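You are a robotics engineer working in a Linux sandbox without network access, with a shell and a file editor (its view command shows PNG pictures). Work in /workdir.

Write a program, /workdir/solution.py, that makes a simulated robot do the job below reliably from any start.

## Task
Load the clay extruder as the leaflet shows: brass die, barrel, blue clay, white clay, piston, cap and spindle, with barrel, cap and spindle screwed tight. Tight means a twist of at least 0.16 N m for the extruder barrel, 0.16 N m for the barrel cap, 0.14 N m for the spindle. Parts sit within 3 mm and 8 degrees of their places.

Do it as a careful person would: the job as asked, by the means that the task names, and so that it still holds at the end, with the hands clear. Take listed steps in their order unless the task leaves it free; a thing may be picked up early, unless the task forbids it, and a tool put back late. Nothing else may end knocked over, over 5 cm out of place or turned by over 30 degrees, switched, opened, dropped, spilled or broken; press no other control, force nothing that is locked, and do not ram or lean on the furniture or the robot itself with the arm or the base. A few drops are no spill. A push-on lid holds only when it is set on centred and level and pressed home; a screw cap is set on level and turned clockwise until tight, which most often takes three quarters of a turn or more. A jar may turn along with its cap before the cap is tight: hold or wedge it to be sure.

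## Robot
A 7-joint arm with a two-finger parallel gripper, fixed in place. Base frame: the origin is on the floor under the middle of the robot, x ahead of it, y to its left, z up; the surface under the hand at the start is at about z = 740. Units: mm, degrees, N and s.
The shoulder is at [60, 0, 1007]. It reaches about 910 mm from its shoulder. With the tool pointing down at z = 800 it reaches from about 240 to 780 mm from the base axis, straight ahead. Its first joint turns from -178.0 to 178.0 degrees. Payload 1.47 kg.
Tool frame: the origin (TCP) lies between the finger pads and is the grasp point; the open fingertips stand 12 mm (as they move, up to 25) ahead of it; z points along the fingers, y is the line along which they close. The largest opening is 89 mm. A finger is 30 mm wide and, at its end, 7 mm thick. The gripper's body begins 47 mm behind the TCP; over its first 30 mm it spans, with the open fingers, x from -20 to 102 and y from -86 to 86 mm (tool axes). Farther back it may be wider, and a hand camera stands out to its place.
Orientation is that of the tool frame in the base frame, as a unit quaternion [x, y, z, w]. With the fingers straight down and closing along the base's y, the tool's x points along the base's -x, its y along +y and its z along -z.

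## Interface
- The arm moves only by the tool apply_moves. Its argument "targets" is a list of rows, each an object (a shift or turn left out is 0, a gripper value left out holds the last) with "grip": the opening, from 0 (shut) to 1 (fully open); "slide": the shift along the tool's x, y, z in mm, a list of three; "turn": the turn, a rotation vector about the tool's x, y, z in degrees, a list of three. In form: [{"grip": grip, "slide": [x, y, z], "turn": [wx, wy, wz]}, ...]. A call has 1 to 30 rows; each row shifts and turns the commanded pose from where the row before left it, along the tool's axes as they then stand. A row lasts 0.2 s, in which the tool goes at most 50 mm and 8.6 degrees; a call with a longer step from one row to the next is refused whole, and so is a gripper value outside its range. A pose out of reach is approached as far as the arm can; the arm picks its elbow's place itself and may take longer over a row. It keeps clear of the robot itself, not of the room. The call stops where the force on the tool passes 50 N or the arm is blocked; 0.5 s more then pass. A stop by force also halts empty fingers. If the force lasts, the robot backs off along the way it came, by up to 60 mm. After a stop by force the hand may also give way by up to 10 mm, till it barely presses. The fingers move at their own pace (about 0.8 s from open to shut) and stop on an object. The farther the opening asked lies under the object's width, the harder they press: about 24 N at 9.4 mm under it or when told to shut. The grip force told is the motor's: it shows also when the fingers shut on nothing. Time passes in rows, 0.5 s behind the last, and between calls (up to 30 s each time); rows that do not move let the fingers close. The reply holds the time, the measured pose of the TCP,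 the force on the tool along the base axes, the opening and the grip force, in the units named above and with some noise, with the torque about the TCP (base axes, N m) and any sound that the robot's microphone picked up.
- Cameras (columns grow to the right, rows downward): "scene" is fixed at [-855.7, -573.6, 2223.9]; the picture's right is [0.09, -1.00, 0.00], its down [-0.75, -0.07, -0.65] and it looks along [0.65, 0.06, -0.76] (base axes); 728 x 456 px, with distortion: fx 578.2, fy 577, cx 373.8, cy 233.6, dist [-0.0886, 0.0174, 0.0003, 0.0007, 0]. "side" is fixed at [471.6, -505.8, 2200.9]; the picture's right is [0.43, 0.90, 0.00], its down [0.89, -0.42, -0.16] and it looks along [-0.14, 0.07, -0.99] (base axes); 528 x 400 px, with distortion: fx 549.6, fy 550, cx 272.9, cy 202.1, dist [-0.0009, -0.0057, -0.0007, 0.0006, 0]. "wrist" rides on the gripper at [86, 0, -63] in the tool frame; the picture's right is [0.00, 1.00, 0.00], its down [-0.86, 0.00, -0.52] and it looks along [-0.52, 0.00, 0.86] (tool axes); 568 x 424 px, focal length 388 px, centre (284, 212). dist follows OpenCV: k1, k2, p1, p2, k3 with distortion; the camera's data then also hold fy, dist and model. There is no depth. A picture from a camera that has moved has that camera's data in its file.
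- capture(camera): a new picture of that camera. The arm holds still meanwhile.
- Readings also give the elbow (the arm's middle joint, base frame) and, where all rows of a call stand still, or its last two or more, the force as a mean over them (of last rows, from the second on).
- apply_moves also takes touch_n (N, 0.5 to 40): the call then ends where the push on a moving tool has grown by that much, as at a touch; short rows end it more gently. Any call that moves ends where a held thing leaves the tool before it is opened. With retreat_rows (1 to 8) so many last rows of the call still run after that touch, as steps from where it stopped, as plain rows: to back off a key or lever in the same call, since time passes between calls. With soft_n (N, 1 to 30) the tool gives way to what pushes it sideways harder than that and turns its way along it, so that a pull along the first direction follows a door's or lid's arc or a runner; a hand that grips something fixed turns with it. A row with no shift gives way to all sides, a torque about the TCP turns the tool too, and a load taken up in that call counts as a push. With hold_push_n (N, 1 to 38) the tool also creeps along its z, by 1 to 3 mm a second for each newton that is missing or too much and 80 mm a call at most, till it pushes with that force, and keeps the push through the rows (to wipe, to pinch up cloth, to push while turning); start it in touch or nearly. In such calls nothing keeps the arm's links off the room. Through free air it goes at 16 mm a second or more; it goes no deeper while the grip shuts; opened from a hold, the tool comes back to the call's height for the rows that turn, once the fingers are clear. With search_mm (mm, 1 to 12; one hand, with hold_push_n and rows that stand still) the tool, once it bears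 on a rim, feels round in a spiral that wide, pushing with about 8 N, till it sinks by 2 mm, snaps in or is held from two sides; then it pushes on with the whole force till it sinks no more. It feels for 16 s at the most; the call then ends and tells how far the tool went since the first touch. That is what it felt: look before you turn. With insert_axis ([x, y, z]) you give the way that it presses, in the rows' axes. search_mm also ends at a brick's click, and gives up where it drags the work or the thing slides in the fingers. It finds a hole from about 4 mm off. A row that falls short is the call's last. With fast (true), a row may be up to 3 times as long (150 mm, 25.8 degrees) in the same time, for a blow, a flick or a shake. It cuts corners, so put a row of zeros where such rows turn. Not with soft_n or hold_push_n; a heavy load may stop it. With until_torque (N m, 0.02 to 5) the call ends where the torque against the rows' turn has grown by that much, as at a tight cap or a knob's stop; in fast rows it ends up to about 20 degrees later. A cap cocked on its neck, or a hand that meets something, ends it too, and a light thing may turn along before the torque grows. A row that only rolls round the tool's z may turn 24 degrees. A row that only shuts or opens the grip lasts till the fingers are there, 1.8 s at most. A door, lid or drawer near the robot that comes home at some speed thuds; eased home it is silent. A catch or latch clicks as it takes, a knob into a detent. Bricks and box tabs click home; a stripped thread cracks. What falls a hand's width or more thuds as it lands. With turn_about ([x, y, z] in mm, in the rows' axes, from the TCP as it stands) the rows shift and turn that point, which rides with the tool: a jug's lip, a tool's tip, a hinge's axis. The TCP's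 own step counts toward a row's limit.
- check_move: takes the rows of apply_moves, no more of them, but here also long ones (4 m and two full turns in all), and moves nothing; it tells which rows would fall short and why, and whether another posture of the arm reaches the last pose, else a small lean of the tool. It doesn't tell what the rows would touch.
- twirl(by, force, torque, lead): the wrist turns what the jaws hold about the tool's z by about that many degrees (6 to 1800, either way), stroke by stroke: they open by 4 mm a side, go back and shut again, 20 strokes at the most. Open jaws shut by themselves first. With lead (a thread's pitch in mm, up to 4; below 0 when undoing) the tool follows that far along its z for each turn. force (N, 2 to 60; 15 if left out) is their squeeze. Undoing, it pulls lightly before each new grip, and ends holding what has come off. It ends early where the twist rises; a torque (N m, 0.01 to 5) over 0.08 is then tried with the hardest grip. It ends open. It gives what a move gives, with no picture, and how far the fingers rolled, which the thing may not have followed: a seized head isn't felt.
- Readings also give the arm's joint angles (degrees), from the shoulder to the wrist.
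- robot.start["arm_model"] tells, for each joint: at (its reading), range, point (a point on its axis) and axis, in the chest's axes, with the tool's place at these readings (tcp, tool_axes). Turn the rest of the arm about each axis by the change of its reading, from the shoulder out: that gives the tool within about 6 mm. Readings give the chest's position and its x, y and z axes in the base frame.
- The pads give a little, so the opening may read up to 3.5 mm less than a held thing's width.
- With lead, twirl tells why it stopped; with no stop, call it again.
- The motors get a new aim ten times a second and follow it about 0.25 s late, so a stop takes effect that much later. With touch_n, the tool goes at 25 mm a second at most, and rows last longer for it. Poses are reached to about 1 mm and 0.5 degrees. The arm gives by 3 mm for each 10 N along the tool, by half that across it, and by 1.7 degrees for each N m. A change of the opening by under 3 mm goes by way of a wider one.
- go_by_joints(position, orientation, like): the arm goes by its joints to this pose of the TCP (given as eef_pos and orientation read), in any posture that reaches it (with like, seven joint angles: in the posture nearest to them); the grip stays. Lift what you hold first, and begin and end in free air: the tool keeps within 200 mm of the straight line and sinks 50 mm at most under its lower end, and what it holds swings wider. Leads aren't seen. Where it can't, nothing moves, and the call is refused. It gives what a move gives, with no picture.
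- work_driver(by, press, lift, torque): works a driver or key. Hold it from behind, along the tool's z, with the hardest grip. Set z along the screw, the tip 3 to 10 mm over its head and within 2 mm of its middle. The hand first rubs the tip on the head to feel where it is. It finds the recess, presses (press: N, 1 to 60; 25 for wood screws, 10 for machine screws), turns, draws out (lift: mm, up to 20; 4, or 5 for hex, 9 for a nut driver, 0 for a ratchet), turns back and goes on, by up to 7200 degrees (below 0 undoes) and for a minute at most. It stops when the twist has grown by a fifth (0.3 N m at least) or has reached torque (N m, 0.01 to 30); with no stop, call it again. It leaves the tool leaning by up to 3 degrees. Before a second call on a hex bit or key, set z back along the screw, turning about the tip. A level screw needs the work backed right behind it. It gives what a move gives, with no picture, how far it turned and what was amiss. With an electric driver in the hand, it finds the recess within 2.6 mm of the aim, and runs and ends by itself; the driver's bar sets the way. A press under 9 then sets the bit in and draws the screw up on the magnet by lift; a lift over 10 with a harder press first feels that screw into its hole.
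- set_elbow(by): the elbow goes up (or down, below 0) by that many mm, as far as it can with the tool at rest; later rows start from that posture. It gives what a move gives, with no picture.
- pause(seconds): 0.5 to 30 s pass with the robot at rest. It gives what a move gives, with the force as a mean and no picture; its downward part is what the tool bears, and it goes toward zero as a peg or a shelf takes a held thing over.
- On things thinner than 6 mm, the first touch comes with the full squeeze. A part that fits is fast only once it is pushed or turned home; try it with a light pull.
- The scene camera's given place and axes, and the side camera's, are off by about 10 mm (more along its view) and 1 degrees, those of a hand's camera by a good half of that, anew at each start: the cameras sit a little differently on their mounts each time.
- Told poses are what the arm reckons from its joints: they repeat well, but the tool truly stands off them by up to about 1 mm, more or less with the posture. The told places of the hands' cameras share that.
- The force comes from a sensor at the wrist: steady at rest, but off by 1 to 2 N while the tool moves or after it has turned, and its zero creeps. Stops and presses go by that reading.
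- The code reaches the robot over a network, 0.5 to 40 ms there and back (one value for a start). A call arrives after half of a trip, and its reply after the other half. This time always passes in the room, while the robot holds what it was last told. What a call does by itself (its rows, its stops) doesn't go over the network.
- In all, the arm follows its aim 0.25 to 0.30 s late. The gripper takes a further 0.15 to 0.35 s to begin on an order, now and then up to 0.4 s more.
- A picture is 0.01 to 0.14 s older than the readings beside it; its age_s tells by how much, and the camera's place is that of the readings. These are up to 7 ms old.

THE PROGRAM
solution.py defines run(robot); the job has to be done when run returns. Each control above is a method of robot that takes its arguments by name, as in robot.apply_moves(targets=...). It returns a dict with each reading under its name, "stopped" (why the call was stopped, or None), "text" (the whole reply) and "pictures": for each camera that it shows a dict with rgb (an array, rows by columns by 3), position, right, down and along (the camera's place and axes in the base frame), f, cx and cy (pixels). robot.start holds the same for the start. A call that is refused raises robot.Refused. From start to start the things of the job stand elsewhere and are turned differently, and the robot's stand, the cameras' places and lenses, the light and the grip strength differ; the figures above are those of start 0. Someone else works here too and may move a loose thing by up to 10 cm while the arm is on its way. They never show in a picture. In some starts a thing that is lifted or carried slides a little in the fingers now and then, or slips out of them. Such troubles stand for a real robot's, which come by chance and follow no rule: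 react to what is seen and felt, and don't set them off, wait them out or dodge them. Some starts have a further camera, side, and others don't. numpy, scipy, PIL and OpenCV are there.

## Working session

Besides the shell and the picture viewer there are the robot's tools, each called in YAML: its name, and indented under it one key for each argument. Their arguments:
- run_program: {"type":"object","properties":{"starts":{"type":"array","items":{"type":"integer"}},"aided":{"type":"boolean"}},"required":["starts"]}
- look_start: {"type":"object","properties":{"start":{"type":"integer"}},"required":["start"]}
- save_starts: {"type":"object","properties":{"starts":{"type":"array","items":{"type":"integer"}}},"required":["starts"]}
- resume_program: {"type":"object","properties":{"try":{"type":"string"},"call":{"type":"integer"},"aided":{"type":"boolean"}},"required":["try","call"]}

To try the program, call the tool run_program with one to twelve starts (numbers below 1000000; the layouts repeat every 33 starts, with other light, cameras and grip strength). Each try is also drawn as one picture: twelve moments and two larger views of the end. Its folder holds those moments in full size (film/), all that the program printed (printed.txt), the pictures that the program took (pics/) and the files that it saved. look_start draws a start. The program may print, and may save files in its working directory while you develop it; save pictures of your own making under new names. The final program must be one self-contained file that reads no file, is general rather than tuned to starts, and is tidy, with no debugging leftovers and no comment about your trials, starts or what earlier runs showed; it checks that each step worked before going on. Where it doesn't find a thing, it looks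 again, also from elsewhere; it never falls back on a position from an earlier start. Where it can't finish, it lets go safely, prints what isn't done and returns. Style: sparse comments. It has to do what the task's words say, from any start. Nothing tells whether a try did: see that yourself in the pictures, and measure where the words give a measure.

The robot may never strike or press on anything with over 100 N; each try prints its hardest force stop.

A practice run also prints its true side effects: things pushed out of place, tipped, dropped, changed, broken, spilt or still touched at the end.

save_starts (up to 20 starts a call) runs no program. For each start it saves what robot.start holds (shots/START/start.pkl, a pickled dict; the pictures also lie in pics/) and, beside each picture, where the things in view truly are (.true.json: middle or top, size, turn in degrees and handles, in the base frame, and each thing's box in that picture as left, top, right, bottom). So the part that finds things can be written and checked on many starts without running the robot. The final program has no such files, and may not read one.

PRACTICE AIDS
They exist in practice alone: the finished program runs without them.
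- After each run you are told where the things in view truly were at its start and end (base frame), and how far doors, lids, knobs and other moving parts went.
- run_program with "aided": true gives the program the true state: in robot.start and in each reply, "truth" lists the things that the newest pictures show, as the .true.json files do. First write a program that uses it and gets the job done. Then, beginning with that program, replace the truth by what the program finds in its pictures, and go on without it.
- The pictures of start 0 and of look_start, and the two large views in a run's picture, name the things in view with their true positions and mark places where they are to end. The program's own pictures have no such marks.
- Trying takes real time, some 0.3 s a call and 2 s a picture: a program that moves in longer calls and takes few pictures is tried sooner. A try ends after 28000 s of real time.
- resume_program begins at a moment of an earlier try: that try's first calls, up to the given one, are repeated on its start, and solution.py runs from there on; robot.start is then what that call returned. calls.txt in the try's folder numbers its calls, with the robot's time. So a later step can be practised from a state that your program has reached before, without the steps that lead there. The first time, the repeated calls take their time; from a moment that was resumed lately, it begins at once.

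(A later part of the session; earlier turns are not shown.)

```bash
cd /workdir; cat src/f_job.py | sed -n 400,765p
```

```text
                after[key] = insertion[0] if insertion else 5
            for R in attitudes:
                p = part.foot - R @ hold.foot
                poses = [(p - back * R[:, 2], R) for back in (70, 45, 25, 10, 0)] + [(p + 30 * UP, R)]
                for play, extra in ((16, 0), (8, 1.2)):
                    total = cost + after[key] + extra + abs(wrap(angles(R)[0] - azimuth(p))) / 300
                    total += sum(5 for failed in self.failed if np.trace(failed.T @ R) > 2.75)
                    groups.setdefault(hold.width + play, []).append((total, poses, hold, hold.width + play))
        return merge(*[self.room.best(options, hand_points(opening), [part]) for opening, options in groups.items()],
                     key=lambda option: option[0])

    def reach_in(self, p, R):
        """Brings the open fingers along their length to a grasp."""
        arm = self.arm
        near = p - min(45, (p - arm.p) @ R[:, 2]) * R[:, 2]
        arm.follow([(near, R)] * 2 + [(p + t * (near - p), R) for t in (0.5, 0.25, 0.1, 0)], touch_n=6)
        if np.linalg.norm(arm.p - p) > 3:
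            self.failed.append(R)
            arm.shift(arm.p - 50 * R[:, 2])
            raise Trouble('the fingers met something')

    def pick(self, part):
        arm = self.arm
        for _ in range(4):
            expected, axis = part.foot, part.axis
            grasps = self.grasps(part)
            best = next(grasps, None)
            if best is None:
                raise Trouble('there is no room to grasp it')
            _, poses, hold, opening = self.go_to_first(chain([best], grasps), 'there is no way to it', best[3])
            log('plan', part.name, '%.1f' % _, angles(poses[0][1]).round(), 'theta %.0f' % hold.tilt, opening)  #D
            if abs(arm.gap - opening) > 3:
                arm.grip(opening)
            if self.confirm(part):
                break
            self.search(part, expected)
        else:
            raise Trouble('it does not stay where it was seen')
        R = poses[0][1]
        if part.lies():
            R = attitude(*(angles(R) + [np.clip(wrap(bearing(part.axis) - bearing(axis)), -7, 7), 0, 0]))
        self.reach_in(part.foot - R @ hold.foot, R)
        arm.grip(0)
        self.hold = hold.moved((arm.R.T @ (part.point(hold.height) - arm.p) - hold.point) * [1, 0, 1])
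        self.check_grip()
        dbg_hold(self)  #D
        if self.hold.fit_to_insert():
            self.see_offset()
        self.must(arm.shift(arm.p + 30 * UP, step=10))
        self.check_grip()

    def holds(self):
        return self.hold is not None and -7 < self.arm.gap - self.hold.width < 3

    def check_grip(self):
        if not self.holds():
            raise Trouble('it is not in the fingers')

    def release(self):
        arm = self.arm
        arm.grip(arm.gap + 16)
        self.hold = None
        self.must(arm.shift(arm.p - 60 * arm.R[:, 2], step=15), exact=False)

    def lift_clear(self):
        """Lifts the held part a little, and lets go of it if it is caught."""
        if 'force' in (self.arm.shift(self.arm.p + 25 * UP, step=4, touch_n=10) or ''):
            self.hold.part.foot = self.held_foot()
            self.release()
            raise Trouble('it does not come free')

    def put_down(self):
        """Sets the held part on a free spot, as near upright as the hold allows; if lying, with its foot outward."""
        arm, room, hold, part = self.arm, self.room, self.hold, self.hold.part
        slant = 0 if hold.fit_to_stand() else 180 if hold.stays_inverted() else 90
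        tilt = hold.tilt - slant * np.sign(hold.tilt)
        spots = room.table.world([(x, y, 20) for x in np.arange(80, room.depth - 150, 40)
                                  for y in np.arange(-400, 401, 40)])
        hands = spots + 110 * (UP - square_to(spots - SHOULDER, UP))
        options = []
        spaces = np.minimum(room.gaps(np.array([spots, hands]), [part])[1:].min((0, 1)), room.table.local(spots)[:, 0])
        for place, space in zip(spots, spaces):
            radius = np.linalg.norm((place - SHOULDER)[:2])
            for turn in range(-150, 151, 30) if space > 50 and 380 < radius < 680 else ():
                R = attitude(azimuth(place) + turn, tilt)
                p = level(place - R @ hold.point, TABLE + 8 - (hold.points() @ R[2]).min())
                astray = wrap(bearing(-R @ hold.axis) - azimuth(place)) if slant == 90 else turn
                again = slant > 0 and np.linalg.norm((place - part.point(part.waist))[:2]) < 70
                cost = (abs(astray) / 60 + abs(radius - 550) / 150 + np.linalg.norm(p - arm.p) / 500
                        - min(space, 130) / 30 + 2 * again)
                options.append((cost, [(p + 65 * UP, R), (p, R), (p - 60 * R[:, 2], R)]))
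        _, poses = self.go_to_first(room.best(options, hold.points(), [part]), 'there is no place to put it down')
        self.check_grip()
        if not arm.shift(poses[1][0] + 5 * UP, step=5, touch_n=4):
            arm.shift(poses[1][0] - 14 * UP, step=2.5, touch_n=3)
        part.foot, part.axis = self.held_foot(), arm.R @ hold.axis
        log('put down', part.name, part.foot, part.axis)  #D
        self.release()
        waist = part.point(part.waist)
        if not self.inspect(part):
            self.search(part, waist)

    # Putting in

    def fit_hold(self, hold, shifts, blur):
        """For each shift in the tool frame, how well a new picture shows the part there."""
        p, R = self.arm.p, self.arm.R
        return hold.part.shape.score([self.look()], p + R @ hold.foot, R @ hold.axis, shifts @ R.T, blur, R @ hold.tips)

    def see_offset(self):
        """Measures where the fingers have closed on a part that still rests on its support."""
        arm, hold = self.arm, self.hold
        if hold.part is self.spindle:
            between_lobes = arm.gap < hold.width - 3.5
            hold = hold.moved(0, 0, 30 - hold.roll) if between_lobes else hold
            seen, score = fit_spindle(self.look(), arm.p, arm.R, hold, np.arange(-18, 19), np.arange(-24, 25, 8))
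            self.hold = seen if score > 0.15 else hold
            # The table gives the knob's height better than the picture gives its distance.
            ray = unit(hold.point - CAMERA)
            miss = (hold.point - self.hold.point) @ hold.across / (ray @ hold.across)
            self.bias = miss * ray * (abs(miss) < 10 and abs(self.hold.tilt - hold.tilt) < 4 and not between_lobes)
            self.hold = self.hold.moved(self.bias)
            log('see_offset spindle', '%.2f' % score, self.hold.point - hold.point, 'turn %.1f roll %.1f/%.1f' % (self.hold.tilt - hold.tilt, self.hold.roll, hold.roll), self.bias)  #D
        else:
            steps = np.array([(a, b) for a in np.arange(-15, 15.1, 0.2) for b in np.arange(-1.2, 1.3, 0.3)])
            shifts = steps @ [unit(np.cross(SIDE, arm.R[2])), SIDE]
            scores = self.fit_hold(hold, shifts, 0.7) - np.minimum(0.006 * steps[:, 0] ** 2, 0.1)
            log('see_offset', hold.part.name, shifts[scores.argmax()], '%.2f' % scores.max())  #D
            self.hold = hold.moved(shifts[scores.argmax()] * [1, 0, 1])
        self.grasped = self.hold
        dbg_hold(self)  #D

    def see_slide(self):
        """Measures how the part has slid in the fingers since it was grasped."""
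        arm, hold = self.arm, self.grasped
        if hold.part is self.spindle:
            seen, score = fit_spindle(self.look(), arm.p, arm.R, hold, np.arange(-36, 37), [0])
            log('see_swing', '%.2f' % score, seen.point + self.bias - hold.point, 'turn %.1f' % (seen.tilt - hold.tilt))  #D
            if score < 0.15:
                raise Trouble('it is not to be seen in the fingers')
            self.hold = seen.moved(self.bias)
        else:
            steps = np.array([(a, b) for a in np.arange(-3, 36, 0.25) for b in (-0.6, 0, 0.6, 1.2)])
            scores = self.fit_hold(hold, steps @ [-hold.axis, SIDE], 2.0) + 0.03 * (steps[:, 0] < 2.5)
            slide = steps[scores.argmax(), 0]
            log('see_slide', hold.part.name, steps[scores.argmax()], '%.2f' % scores.max(), 'null %.2f' % scores[steps[:, 0] < 2.5].max())  #D
            self.hold = hold.moved(-slide * hold.axis) if slide >= 2.5 else hold
        dbg_hold(self)  #D
        if not self.hold.fit_to_insert():
            raise Trouble('it has slid in the fingers')

    def held_foot(self):
        return self.arm.p + self.arm.R @ self.hold.foot

    def depth(self):
        return TABLE + self.hold.part.mouth - self.held_foot()[2]

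    def upright(self):
        return attitude(angles(self.arm.R)[0], self.hold.tilt)

    def hover(self):
        """Brings the held part over the extruder and sees how it hangs now."""
        for _ in range(3):
            tilt = self.hold.tilt
            self.go_to_first(self.insertions(self.hold), 'there is no room to put it in')
            self.check_grip()
            self.see_slide()
            if abs(self.hold.tilt - tilt) < 6:
                return
        raise Trouble('it keeps swinging in the fingers')

    def feel_foot(self, top):
        """Measures how far the foot hangs down by setting it on the extruder's top, beside the opening."""
        arm, R = self.arm, self.upright()
        beside = self.over(top) + 8.5 * R[:, 1] - R @ self.hold.foot
        if not arm.shift(beside + 9 * UP, R, step=8, touch_n=4):
            arm.shift(beside - 6 * UP, R, step=1.5, touch_n=2)
        self.check_grip()
        if self.hold.part is self.spindle:
            self.see_slide()
        correction = (TABLE + top - self.held_foot()[2]) * self.hold.axis
        log('felt', self.hold.part.name, '%.1f' % (correction @ self.hold.axis), bool(arm.reply['stopped']))  #D
        if arm.reply['stopped']:
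            self.hold, self.bias = self.hold.moved(correction), self.bias + correction
        dbg_hold(self)  #D
        self.must(arm.shift(arm.p + 5 * UP, R))

    def lower(self, start):
        """Lowers the held part into the opening, feeling round for it if need be; True if it is in."""
        arm, part, R = self.arm, self.hold.part, self.upright()
        rim = self.over(part.mouth) - R @ self.hold.foot
        above = rim + (start - part.mouth) * UP
        if not arm.shift(above, R, step=8, touch_n=6):
            arm.settle(above, R)
        dbg_hold(self)  #D
        wanted = part.entry if part.pitch else min(part.entry, self.hold.protrusion())
        arm.shift(rim - (wanted + 6) * UP, R, step=2, touch_n=4)
        log('touch', part.name, 'depth %.1f of %.1f' % (self.depth(), wanted))  #D
        dbg_hold(self)  #D
        enough, before = wanted - (2 if part.pitch else 4), -np.inf
        while self.holds() and before + 1.5 < self.depth() < enough:
            before = self.depth()
            down = (-arm.R[2]).tolist()
            arm.read(self.robot.apply_moves(targets=[{}] * 5, hold_push_n=7, search_mm=4, insert_axis=down))
            log('searched', part.name, 'depth %.1f' % self.depth())  #D
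            dbg_hold(self)  #D
        self.check_grip()
        return self.depth() >= enough

    def peck(self):
        """Taps the spindle's tip down till it drops into the cap. Dragging it would swing it in the fingers."""
        arm, hold, mouth, R = self.arm, self.hold, self.over(self.spindle.mouth), self.upright()
        spots = lattice(7, 0.3) @ [np.cross(R[:, 1], UP), R[:, 1]]
        odds = np.exp(-(spots ** 2).sum(1) / 14 - (spots @ R[:, 1]) ** 2 / 6)
        for _ in range(36):
            p = mouth + spots[odds.argmax()] - R @ hold.foot
            touched = arm.shift(p + 3.5 * UP, R, step=3, touch_n=2) or arm.shift(p - 6.5 * UP, R, step=1.5, touch_n=2)
            if touched and 0.8 < self.depth() < 3:
                touched = arm.shift(level(arm.p, p[2] - 7), R, step=1, touch_n=3)
            self.check_grip()
            depth, miss = self.depth(), level(self.held_foot() - mouth, 0)
            self.see_slide()
            slid = np.linalg.norm(self.hold.foot - hold.foot) > 2
            log('peck', spots[odds.argmax()], miss, 'depth %.1f' % depth, 'slid' * int(slid))  #D
            if slid:
                return False
            self.hold = hold
            if touched and 2.6 < depth < 6:
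                return True
            odds *= 1 - (0.98 if depth < 0.8 else 0.4) * np.exp(-np.linalg.norm(spots - miss, axis=1) ** 4 / 1.5)
            self.must(arm.shift(arm.p + (depth + 3.5) * UP, step=4))
        return False

    def insert(self, part):
        top = part.mouth + (self.die.shape.length - self.die.entry if part is self.barrel else 0)
        for _ in range(3):
            self.hover()
            if part.pitch:
                self.feel_foot(top)
            if self.peck() if part is self.spindle else self.lower(top + (5 if part.pitch else 9)):
                part.foot, part.axis = self.over(part.mouth - min(self.depth(), part.entry)), UP
                return
            self.must(self.arm.shift(self.arm.p + 30 * UP, step=8))
        raise Trouble('it does not go in')

    def take_from_above(self, part, height, play):
        """Sets the open fingers round a part on the extruder's axis, with their tips at that height on it."""
        hold = Hold(part, 0, height, (0, 0, fingertip(part.width)))
        options = []
        for turn in range(-90, 91, 15):
            R = attitude(azimuth(self.boss) + turn)
            p = part.foot - R @ hold.foot
            options.append((abs(turn) / 200, [(p + 60 * UP, R), (p + 20 * UP, R)]))
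        opening = part.width + play
        options = self.room.best(options, hand_points(opening), [part])
        _, poses = self.go_to_first(options, 'it is out of reach', opening)
        R = poses[0][1]
        self.reach_in(part.foot - R @ hold.foot, R)
        self.arm.settle(part.foot - R @ hold.foot, R)
        return hold

    def screw(self, part):
        arm, hold = self.arm, self.hold
        if hold and (abs(hold.tilt) > 3 or abs(hold.foot[0]) > 2.5 or hold.protrusion() > part.hold + 4):
            self.release()
        if self.hold is None:
            self.take_from_above(part, part.hold - (8 if part is self.spindle else 0), 18)
        self.hold, start = None, arm.p[2]
        for _ in range(5):
            stopped = arm.read(self.robot.twirl(by=1800, torque=part.torque, lead=part.pitch))
            log('twirl', arm.reply['fingers rolled'], arm.reply['strokes'], 'down %.1f' % (start - arm.p[2]), stopped)  #D
            if stopped:
                break
        part.foot = part.foot + (arm.p[2] - start) * UP
        self.must(arm.shift(arm.p + 60 * UP, step=15))
        if 'twist' not in (stopped or ''):
            raise Trouble('it does not get tight')

    def unscrew(self, part):
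        arm, hold = self.arm, self.take_from_above(part, part.hold, 18)
        for _ in range(3):
            arm.read(self.robot.twirl(by=-1200, lead=-part.pitch))
            log('untwirl', arm.reply['fingers rolled'], arm.reply['stopped'])  #D
            if arm.gap < part.width + 3:
                arm.grip(0)
                self.hold = hold
                return
        self.must(arm.shift(arm.p + 60 * UP, step=15))

    def check_seat(self, part):
        for turn in (0, 80, -80):
            seen = self.see_mounted(part, turn)
            if seen and part.foot[2] < TABLE + part.seat + (5 if part is self.spindle else 3):
                return
        if seen and part is self.barrel:
            self.unscrew(part)
        raise Trouble('it sits too high' if seen else 'it is not to be seen on the extruder')

    def entered(self, part):
        """Whether the part stands in its opening or at the start of its thread."""
        return (np.linalg.norm((part.foot - self.boss)[:2]) < 3 and part.axis[2] > 0.9
                and part.foot[2] < TABLE + part.mouth + (4 if part is self.spindle else -2.5))

    def bring(self, part):
        """Takes the part in a hold in which it can be put in, laying it down in between if need be."""
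        for _ in range(6):
            self.pick(part)
            if self.hold.fit_to_insert() and next(self.insertions(self.hold), None):
                return
            self.put_down()
        raise Trouble('it cannot be held so that it goes in')

    def load(self, part):
        near, self.failed = None, []
        for _ in range(9):
            try:
                if self.holds():
                    self.lift_clear()
                    self.put_down()
                elif self.hold:
                    self.release()
                if part.foot is None:
                    self.search(part, near)
                if not self.entered(part):
                    self.bring(part)
                    self.insert(part)
                if part.pitch:
                    self.screw(part)
                elif self.hold:
                    self.release()
                self.check_seat(part)
                part.foot = self.over(part.seat)
                self.loaded.append(part)
                dbg_part(part)  #D
                return
            except (Trouble, self.robot.Refused) as trouble:
                failure = trouble
                log('TROUBLE', part.name, trouble)  #D
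                if self.hold and not self.holds():
                    near, part.foot = self.held_foot(), None
                elif not self.hold and part.foot is not None:
                    near, part.foot = part.foot, None
        raise Trouble(failure)

    def withdraw(self):
        """Sets down whatever is held and takes the hand clear."""
        for step in (self.lift_clear, self.put_down, self.go_home):
            try:
                if self.holds() or step == self.go_home:
                    step()
            except (Trouble, self.robot.Refused) as trouble:
                print(f'While withdrawing: {trouble}')


def run(robot):
    job = Job(robot)
    try:
        job.prepare()
        for part in job.parts:
            job.load(part)
    except Exception as trouble:
        log('FAILED', __import__('traceback').format_exc())  #D
        left = [part.name for part in job.parts if part not in job.loaded]
        print(f'Not done: {", ".join(left)}. Stopped at the {left[0]}: {trouble}')
    if job.room:
        job.withdraw()
```

```bash
cd /workdir; cat src/a_geom.py src/d_arm.py src/e_room.py
```

```text
"""Loads the clay extruder: die, barrel, blue clay, white clay, piston, cap, spindle."""
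from contextlib import suppress
from copy import copy
from dataclasses import dataclass
from heapq import merge
from itertools import chain, islice

import cv2
import numpy as np
from scipy.optimize import least_squares, minimize
from scipy.spatial.transform import Rotation as Rot

TABLE = 740.0
UP = np.array([0.0, 0.0, 1.0])
SIDE = np.array([0.0, 1.0, 0.0])
SHOULDER = np.array([60.0, 0.0, 1007.0])
CAMERA = np.array([86.0, 0.0, -63.0])
GAZE = np.array([-0.5164, 0.0, 0.8564])
FLIP = np.diag([1.0, -1.0, -1.0])
OPEN = 88.8
ROLL = 165

# The stand's boss: height of its top over the table, outer and inner radius.
BOSS_TOP, BOSS_RADII = 74.0, (18.5, 10.5)
# The spindle: how far its red ring is from its tip, and the width of its rod.
RING, ROD = 21.9, 10
# The width of the barrel's threaded collar.
COLLAR = 50
# The holes of the die rack, in its frame.
HOLES = np.array([(x, 0, 0) for x in (-75, -25, 25, 75)])


def wrap(angle):
    return (angle + 180) % 360 - 180


def unit(v):
    return v / (np.linalg.norm(v, axis=-1, keepdims=True) + 1e-12)


def dot(a, b):
    return (a * b).sum(-1)


def square_to(v, axis):
    return unit(v - dot(v, axis)[..., None] * axis)


def heading(angle):
    angle = np.radians(angle)
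    return np.stack([np.cos(angle), np.sin(angle), np.zeros_like(angle)], -1)


def bearing(v):
    return np.degrees(np.arctan2(v[1], v[0]))


def azimuth(p):
    return bearing(p[:2] - SHOULDER[:2])


def level(p, z):
    return np.array([p[0], p[1], z], float)


def attitude(yaw, tilt=0.0, lean=0.0):
    """Tool axes: x towards yaw, the fingers swung from straight down towards x by tilt."""
    return Rot.from_euler('ZXY', [yaw, lean, -tilt], degrees=True).as_matrix() @ FLIP


def angles(R):
    yaw, lean, tilt = Rot.from_matrix(R @ FLIP).as_euler('ZXY', degrees=True)
    return np.array([yaw, -tilt, lean])


def circle(centre, radius, n=72):
    return centre + radius * heading(np.arange(n) * 360 / n)


SHORT = 'the arm falls short'


class Trouble(Exception):
    """A step did not go as planned."""


def sweep(p0, e0, p1, e1, step=45.0, swing=False):
    """Poses from one place and set of angles to another, straight or swinging round the shoulder."""
    turn = wrap(azimuth(p1) - azimuth(p0))
    r0, r1 = (np.linalg.norm((p - SHOULDER)[:2]) for p in (p0, p1))
    length = np.linalg.norm([np.radians(turn) * max(r0, r1), r1 - r0, p1[2] - p0[2]] if swing else p1 - p0)
    count = max(1, int(np.ceil(max(length / step, np.abs(e1 - e0).sum() / 8.0))))
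    poses = []
    for t in np.arange(1, count + 1) / count:
        p = p0 + t * (p1 - p0)
        if swing:
            p = level(SHOULDER + (r0 + t * (r1 - r0)) * heading(azimuth(p0) + t * turn), p[2])
        poses.append((p, attitude(*(e0 + t * (e1 - e0)))))
    return poses


def unwound(p, R):
    """The angles of R, with the yaw counted so that the last joint stays in its range."""
    e = angles(R)
    e[0] = azimuth(p) + wrap(e[0] - azimuth(p))
    return e


class Arm:
    def __init__(self, robot):
        self.robot = robot
        self.read(robot.start)

    def read(self, reply, aim=None):
        """Takes the readings. Rows count from the commanded pose, which is estimated from the aim and the readings."""
        self.reply = reply
        self.p = np.array(reply['eef_pos'], float)
        self.R = Rot.from_quat(reply['orientation']).as_matrix()
        self.gap = reply['finger_gap']
        self.aim = self.p, self.R
        if aim and not reply['stopped'] and np.linalg.norm(self.p - aim[0]) < 3:
            lag = Rot.from_matrix(self.R @ aim[1].T).as_rotvec()
            self.aim = aim[0] + 0.3 * (self.p - aim[0]), Rot.from_rotvec(0.3 * lag).as_matrix() @ aim[1]
        dbg_reply(self, reply)  #D
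        return reply['stopped']

    def joint(self, number):
        return self.reply['joint angles'][number - 1]

    def angles(self):
        e = angles(self.R)
        near = azimuth(self.p) - self.joint(7)
        e[0] = near + wrap(e[0] - near)
        return e

    def follow(self, poses, opening=None, **options):
        """Goes through the poses; returns why the arm stopped, or None."""
        for i in range(0, len(poses), 30):
            rows, (p, R) = [], self.aim
            for q, S in poses[i:i + 30]:
                turn = Rot.from_matrix(R.T @ S).as_rotvec(degrees=True)
                rows.append({'slide': (R.T @ (q - p)).tolist(), 'turn': turn.tolist()})
                if opening is not None:
                    rows[-1]['grip'] = min(opening / OPEN, 1.0)
                p, R = q, S
            stopped = self.read(self.robot.apply_moves(targets=rows, **options), (p, R))
            if stopped:
                return stopped
            allowed = 4 if 'out of reach' in self.reply['text'] else 12
            if np.linalg.norm(self.p - p) > allowed or np.trace(self.R.T @ R) < 2.99:
                return SHORT
        return None

    def shift(self, p, R=None, step=45.0, **options):
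        """A straight move with at most a small turn."""
        e0 = self.angles()
        e1 = e0 if R is None else e0 + wrap(angles(R) - e0)
        return self.follow(sweep(self.p, e0, np.asarray(p, float), e1, step), **options)

    def settle(self, p, R):
        for _ in range(2):
            if np.linalg.norm((self.p - p)[:2]) > 0.7:
                self.shift(p, R)

    def carry(self, poses, opening=None):
        """Follows a long way, keeping the elbow on top."""
        for chunk in np.array_split(np.arange(len(poses)), len(poses) // 8 + 1):
            stopped = self.follow([poses[i] for i in chunk], opening) or self.raise_elbow()
            if stopped:
                return stopped
        return None

    def raise_elbow(self, slack=0.13):
        if abs(np.sin(np.radians([self.joint(2), self.joint(3)])).prod()) > slack:
            return self.read(self.robot.set_elbow(by=150), self.aim)
        return None

    def twisted(self):
        return abs(self.joint(3))

    def loosen(self):
        """Rolls the last joint back from its limit, and raises the elbow and the hand."""
        if abs(self.joint(7)) > ROLL:
            rows = [{'turn': [0, 0, -8 * float(np.sign(self.joint(7)))]}] * 6
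            self.read(self.robot.apply_moves(targets=rows, touch_n=6))
        self.raise_elbow()
        self.shift(level(self.p, TABLE + 370), touch_n=10)

    def untwist(self):
        """Draws the hand in by the joints, so that the first joint points the way of the arm."""
        direction = float(azimuth(self.p))
        p, quat = level(SHOULDER + 370 * heading(direction), self.p[2]), Rot.from_matrix(attitude(direction)).as_quat()
        self.raise_elbow(0.05)
        with suppress(self.robot.Refused):
            self.read(self.robot.go_by_joints(position=p.tolist(), orientation=quat.tolist(),
                                              like=[direction, -20, 0, 114, 0, 86, 0]))

    def grip(self, opening):
        self.read(self.robot.apply_moves(targets=[{'grip': min(opening / OPEN, 1.0)}]), self.aim)

    def picture(self):
        reply = self.robot.capture(camera='wrist')
        dbg_picture(self, reply)  #D
        return reply['pictures']['wrist']


def fingertip(gap):
    """How far the fingertips stand ahead of the TCP."""
    return float(np.interp(gap, [0, 18, 36, 44, 53, 71, OPEN], [24.6, 25.5, 24.6, 23.7, 22.4, 18.4, 12.3]))


def hand_points(gap):
    """Points on the fingers, the gripper's body, the camera and the wrist, in the tool frame."""
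    def block(xs, ys, zs):
        return np.stack(np.meshgrid(xs, ys, zs), -1).reshape(-1, 3)

    blocks = []
    for back, thick in ((0, 7), (10, 9), (22, 12), (36, 15), (46, 27), (56, 40)):
        ys = np.outer([-1, 1], gap / 2 + np.array([0, thick] if back < 30 else [thick])).ravel()
        blocks.append(block(np.linspace(-15, 15, 5 if back < 30 else 3), ys, [fingertip(gap) - back]))
    blocks.append(block([-25, 0, 25], np.linspace(-46, 46, 5), [-46, -62]))
    blocks.append(block([-14, 14], np.array([-1, 1]) * (gap / 3 + 59), [-47, -62, -77]))
    blocks.append(block([45, 75, 103], np.linspace(-48, 48, 5), [-46, -75, -105]))
    blocks.append(block([-57], [-20, 0, 20], [-74, -98, -122]))
    blocks.append(block([-14, 14], [-72, 72], [-98, -122, -150]))
    blocks += [circle(np.array([0, 0, z]), 50, 14) for z in (-74, -98, -122, -150)]
    blocks += [circle(np.array([0, 0, z]), 52, 10) for z in (-185, -220, -255, -290)]
    return np.vstack(blocks)


def posture(p, R):
    """For many poses with the elbow up: spare reach, joints 6 and 7, and points along the forearm."""
    z = R[..., 2]
    flange = p - 247 * z
    forearm = unit(flange - SHOULDER - 300 * UP)
    for _ in range(6):
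        offset = square_to(forearm, z)
        wrist = flange - 76 * offset
        distance = np.linalg.norm(wrist - SHOULDER, axis=-1, keepdims=True)
        out = (wrist - SHOULDER) / distance
        up = square_to(UP, out)
        along = np.minimum((297.7 ** 2 - 351.2 ** 2 + distance ** 2) / (2 * distance), 297)
        elbow = SHOULDER + along * out + np.sqrt(np.maximum(297.7 ** 2 - along ** 2, 0)) * up
        link = unit(wrist - elbow)
        forearm = 0.975 * link - 0.221 * square_to(up, link)
    sixth = np.degrees(np.arccos(np.clip(dot(forearm, z), -1, 1)))
    seventh = np.degrees(np.arctan2(dot(np.cross(offset, R[..., 0]), z), dot(offset, R[..., 0])))
    spare = np.minimum(643 - distance[..., 0], distance[..., 0] - 230)
    return spare, sixth, seventh, np.stack([wrist - k * forearm for k in (-20, 40, 100, 170)], -2)


def overwinds(now, seventh):
    """Whether joint 7, going from its present angle through these, would jump or be wound past its limit."""
    wound = np.unwrap(np.append(now, seventh), period=360)[1:]
    limits = np.append(np.full(len(wound) - 1, max(ROLL, abs(wound[0]))), ROLL)
    return (np.abs(np.diff(wound)) > 60).any() or (np.abs(wound) > limits + 2).any()


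def outside(*excesses):
    """Distance from a body, given how far a point exceeds each of its bounds."""
    return np.sqrt(sum(np.maximum(e, 0) ** 2 for e in excesses)) + np.minimum(np.maximum.reduce(excesses), 0)


def box_gap(points, frame, low, high):
    q = frame.local(points)
    return outside(*np.moveaxis(np.maximum(low - q, q - high), -1, 0))


def tube_gap(points, foot, axis, low, high, radius):
    q = points - foot
    h = q @ axis
    return outside(np.maximum(low - h, h - high), np.sqrt(np.abs(np.einsum('...i,...i', q, q) - h * h)) - radius)


class Room:
    """What the arm has to keep clear of."""

    def __init__(self, stand, table, depth, parts):
        self.stand, self.table, self.depth, self.parts = stand, table, depth, parts
        self.easel = self.rack = None
        self.other_dies = []

    def gaps(self, points, skip=()):
        """The distance of the points from each obstacle, the table first."""
        gaps = [points[..., 2] - TABLE, self.depth - 8 - self.table.local(points)[..., 0],
                box_gap(points, self.stand, (31, -59, 0), (84, 59, 8)),
                box_gap(points, self.stand, (0, -32, 0), (46, 32, 60)),
                tube_gap(points, self.stand.origin, UP, 44, 60, 32),
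                tube_gap(points, self.stand.origin, UP, 60, BOSS_TOP, 19)]
        if self.easel:
            x, y, z = np.moveaxis(self.easel.local(points), -1, 0)
            gaps.append(outside(np.maximum(0.503 * z - 0.864 * x, x - 195), np.abs(y) - 210, z - 265) - 5)
        if self.rack and self.rack not in skip:
            gaps.append(box_gap(points, self.rack, (-105, -26, 0), (105, 26, 36)))
            gaps += [tube_gap(points, die, UP, 36, 46, 18) for die in self.other_dies]
        for part in self.parts:
            if part.foot is not None and part not in skip:
                gaps.append(np.min([tube_gap(points, part.foot, part.axis, low, high, r + lobe)
                                    for low, high, r, lobe in part.shape.tubes], 0))
        return np.array(gaps)

    def hides(self, point, eye):
        line = point + np.arange(25, np.linalg.norm(eye - point), 12)[:, None] * unit(eye - point)
        return self.gaps(line)[1:].min() < 10

    def judge(self, poses, tool_points, skip=()):
        """For each pose: its least gap to each obstacle, how far it is from the limits of reach, and joint 7."""
        p, R = (np.array(x) for x in zip(*poses))
        spare, sixth, seventh, forearm = posture(p, R)
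        points = p[:, None] + np.einsum('nij,kj->nki', R, tool_points)
        gaps = np.minimum(self.gaps(points, skip).min(-1), self.gaps(forearm, skip).min(-1) - 55)
        return gaps.T, np.min([spare, 2 * (sixth - 15), 2 * (155 - sixth)], 0), seventh

    def route(self, arm, p, R, tool_points, skip=()):
        """The shortest way to a pose, by way of two raised points, that keeps clear of everything, or None."""
        e0, e1 = arm.angles(), unwound(p, R)
        hang = max(-(tool_points @ S[2]).min() for S in (arm.R, R))
        lowest = max(TABLE + 125 + hang, min(arm.p[2], p[2]))
        ways = []
        for rise in (0, 40, 80, 130, 180, 240, 300):
            for radius in (900, 660, 560, 470, 400):
                a, b = (level(SHOULDER + min(radius, np.linalg.norm((q - SHOULDER)[:2])) * heading(azimuth(q)),
                              max(q[2], lowest + rise)) for q in (arm.p, p))
                length = np.linalg.norm(a - arm.p) + np.linalg.norm(b - p)
                ways += [(length + abs(turn), a, b, e1 + [turn, 0, 0]) for turn in (0, 360, -360)]
        ends, end_ease, _ = self.judge([(arm.p, arm.R), (p, R)], tool_points, skip)
        best = (-np.inf, None)
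        for _, a, b, e in sorted(ways, key=lambda way: way[0]):
            if abs(e[0] - e0[0]) > 420:
                continue
            legs = [(arm.p, e0, a, e0, False), (a, e0, b, e, True), (b, e, p, e, False)]
            legs = [leg for leg in legs if leg[4] or np.linalg.norm(leg[2] - leg[0]) > 0.5]
            fine = [pose for *leg, swing in legs for pose in sweep(*leg, 20, swing)]
            gaps, ease, seventh = self.judge(fine, tool_points, skip)
            if ease.min() < min(0, end_ease.min()) - 2 or overwinds(arm.joint(7), seventh):
                continue
            margin = (gaps - np.minimum(35, ends.min(0) - 2)).min()
            if margin > best[0] and gaps.min() > min(3, ends.min() - 2):
                best = (margin, [pose for *leg, swing in legs for pose in sweep(*leg, 45, swing)])
            if best[0] >= 0:
                break
        return best[1]

    def best(self, options, tool_points, skip=()):
        """Yields those of the options (cost, poses to be passed, ...) that are in reach and clear, cheapest first."""
        options, rated = sorted(options, key=lambda option: option[0]), []
        while options or rated:
            if rated and (not options or rated[0][0] < options[0][0] + 1):
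                yield rated.pop(0)
                continue
            batch, options = options[:36], options[36:]
            gaps, ease, seventh = self.judge([pose for option in batch for pose in option[1]], tool_points, skip)
            ease = np.minimum(ease, 2 * (ROLL - np.abs(seventh)))
            gaps, ease = gaps.reshape(len(batch), -1, gaps.shape[-1]).min(1), ease.reshape(len(batch), -1).min(1)
            risk = 3 * np.exp(-np.maximum(gaps, 0) / 6).sum(1) + 2 * np.exp(-np.maximum(ease, 0) / 20)
            clear = (gaps.min(1) > 0.5) & (ease > 0)
            rated += [(cost + risk[i], *rest) for i, (cost, *rest) in enumerate(batch) if clear[i]]
            rated.sort(key=lambda option: option[0])
```

```bash
cd /workdir; cat src/c_find.py | sed -n 1,75p; cat dev/t37.py; cat dev/slip.py
```

```text
class Frame:
    """A place on the table with a heading."""

    def __init__(self, origin, yaw):
        self.origin, self.yaw = level(origin, TABLE), yaw
        self.axes = np.column_stack([heading(yaw), heading(yaw + 90), UP])

    def world(self, local):
        return self.origin + np.asarray(local, float) @ self.axes.T

    def local(self, points):
        return (points - self.origin) @ self.axes


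def fit_wires(views, wires, spacing, origin, yaws, shifts, blur):
    """The frame, among those yaws and shifts, in which the polylines lie best on edges."""
    points, tangents = [], []
    for wire in wires:
        for a, b in zip(np.array(wire[:-1], float), np.array(wire[1:], float)):
            count = int(np.ceil(np.linalg.norm(b - a) / spacing))
            points += [a + (b - a) * (i + 0.5) / count for i in range(count)]
            tangents += [unit(b - a)] * count
    best = (-1.0, None)
    for yaw in yaws:
        frame = Frame(origin, yaw)
        moves = shifts @ frame.axes.T[:2]
        hits, seen = np.sum([v.match(frame.world(points), tangents @ frame.axes.T, moves, blur) for v in views], 0)
        scores = hits / (seen + len(points))
        if scores.max() > best[0]:
            best = (float(scores.max()), Frame(origin + moves[scores.argmax()], yaw))
    return best


def span(middle, half, step):
    return middle + lattice(half, step, 1)[:, 0]


def along_x(offsets):
    return np.column_stack([offsets, np.zeros(len(offsets))])


def find_stand(views, boss):
    """The stand's frame: origin under the boss, x towards its foot plate."""
    wires = [[(31, -32, 8), (31, -59, 8), (84, -59, 8), (84, 59, 8), (31, 59, 8), (31, 32, 8)],
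             [(0, -31.5, 60), (45.5, -31.5, 60), (45.5, 31.5, 60), (0, 31.5, 60)]]
    return fit_wires(views, wires, 4, boss, np.arange(0, 360, 1.5), np.zeros((1, 2)), 2.0)[1]


def find_table(views, stand):
    """The table's frame, on its near edge with x towards the wall, and its depth."""
    edge = [[(0, -450, 0), (0, 450, 0)]]
    _, near = fit_wires(views, edge, 15, stand.origin, span(stand.yaw, 8, 0.5), along_x(np.arange(-330, -90, 2)), 2.0)
    _, far = fit_wires(views, edge, 8, stand.origin, [near.yaw], along_x(np.arange(230, 480, 2)), 2.0)
    return near, float(near.local(far.origin)[0])


def find_easel(views, table, depth):
    """The frame of the leaflet's easel, on its lower edge with x towards its back."""
    board = [[(0, -210, 3), (0, 210, 3), (152, 210, 264), (152, -210, 264), (0, -210, 3)]]
    shifts = np.array([(x, y) for x in np.arange(-190, 120, 8) for y in np.arange(-560, 561, 8)])
    start = table.world([depth - 220, 0, 0])
    _, frame = fit_wires(views, board, 40, start, span(table.yaw, 30, 3), shifts, 4.0)
    score, frame = fit_wires(views, board, 10, frame.origin, span(frame.yaw, 3, 0.5), lattice(10, 2), 2.0)
    return frame if score > 0.2 else None


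def find_rack(views, die):
    """The frame of the rack in one of whose four holes the die sits."""
    top = [[(-105, -26, 36), (105, -26, 36), (105, 26, 36), (-105, 26, 36), (-105, -26, 36)]]
    return fit_wires(views, top, 5, die, np.arange(0, 180, 1.5), HOLES[:, :2], 2.0)[1]


@dataclass(eq=False)
class Part:
# offline: which awkward landings have a grasp
src=open('/workdir/dev/t36.py').read(); exec(src[:src.index("if sys.argv[1]=='g'")])
def case(run,name):
    d='/workdir/runs/'+run; P,boss=runviews(run); j=mkjob(d,boss); T={}
    for n in sorted(P): T.update({t['name']:t for t in P[n]['truth']})
    k=[p.name for p in j.parts].index(name); j.loaded=j.parts[:k]
    for p in j.parts: setp(p,T[TN.get(p.name,p.name)])
    return j,j.parts[k],P
if __name__=='__main__' and len(sys.argv)<2:
  for run,name in (('042_start3','brass die'),('042_start12','barrel'),('042_start16','barrel'),('042_start25','blue clay')):
    j,part,P=case(run,name); t0=time.time()
    print(run,[(round(g[0],1),angles(g[1][0][1]).round().tolist(),round(g[2].tilt),round(g[2].height),g[3]) for g in islice(j.grasps(part),2)],'%.1fs'%(time.time()-t0))
    for o in j.parts:
        if o is not part and o not in j.loaded and np.linalg.norm(o.foot-part.foot)<160:
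            f,o.foot=o.foot,None; g=next(j.grasps(part),None); o.foot=f; print('   without',o.name,g and (round(g[0],1),angles(g[1][0][1]).round().tolist()))
    if name=='brass die':
        j.room.other_dies=[]
        for ns in ((26,27,28),(29,30,31)):
            tr=part.foot.copy(); rack=j.room.rack; print('  find',j.find(part,[P[n]['view'] for n in ns],part.rests,0.12,level(tr,760),60),part.foot-tr,part.axis,round(part.clarity,2),rack is j.room.rack)
# simulated slips like the real ones: a part leaves the fingers once, 0.5-1.5 s after it was lifted
_follow = Arm.carry
def _slip(self, poses, opening=None, **options):
    job = DBG['job']; h = job.hold; done = DBG.setdefault('slipped', [])
    rng = DBG.setdefault('rng', np.random.default_rng(int(abs(self.p[0] * 100))))
    if h and len(poses) > 4 and not options and h.part not in done and job.holds():
        done.append(h.part); k = int(rng.integers(1, min(6, len(poses) - 2)))
        rows, (p, R) = [], self.aim
        for i, (q, S) in enumerate(poses[:k + 2]):
            rows.append({'slide': (R.T @ (q - p)).tolist(), 'turn': Rot.from_matrix(R.T @ S).as_rotvec(degrees=True).tolist()})
            if i >= k - 1: rows[-1]['grip'] = min(1, (h.width + 20) / OPEN)
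            p, R = q, S
        self.read(self.robot.apply_moves(targets=rows[:30])); log('SLIP', h.part.name, 'at', poses[k][0], 'row', k, 'of', len(poses)); self.grip(0)
        return 'the held thing left the tool'
    return _follow(self, poses, opening, **options)
Arm.carry = _slip
```

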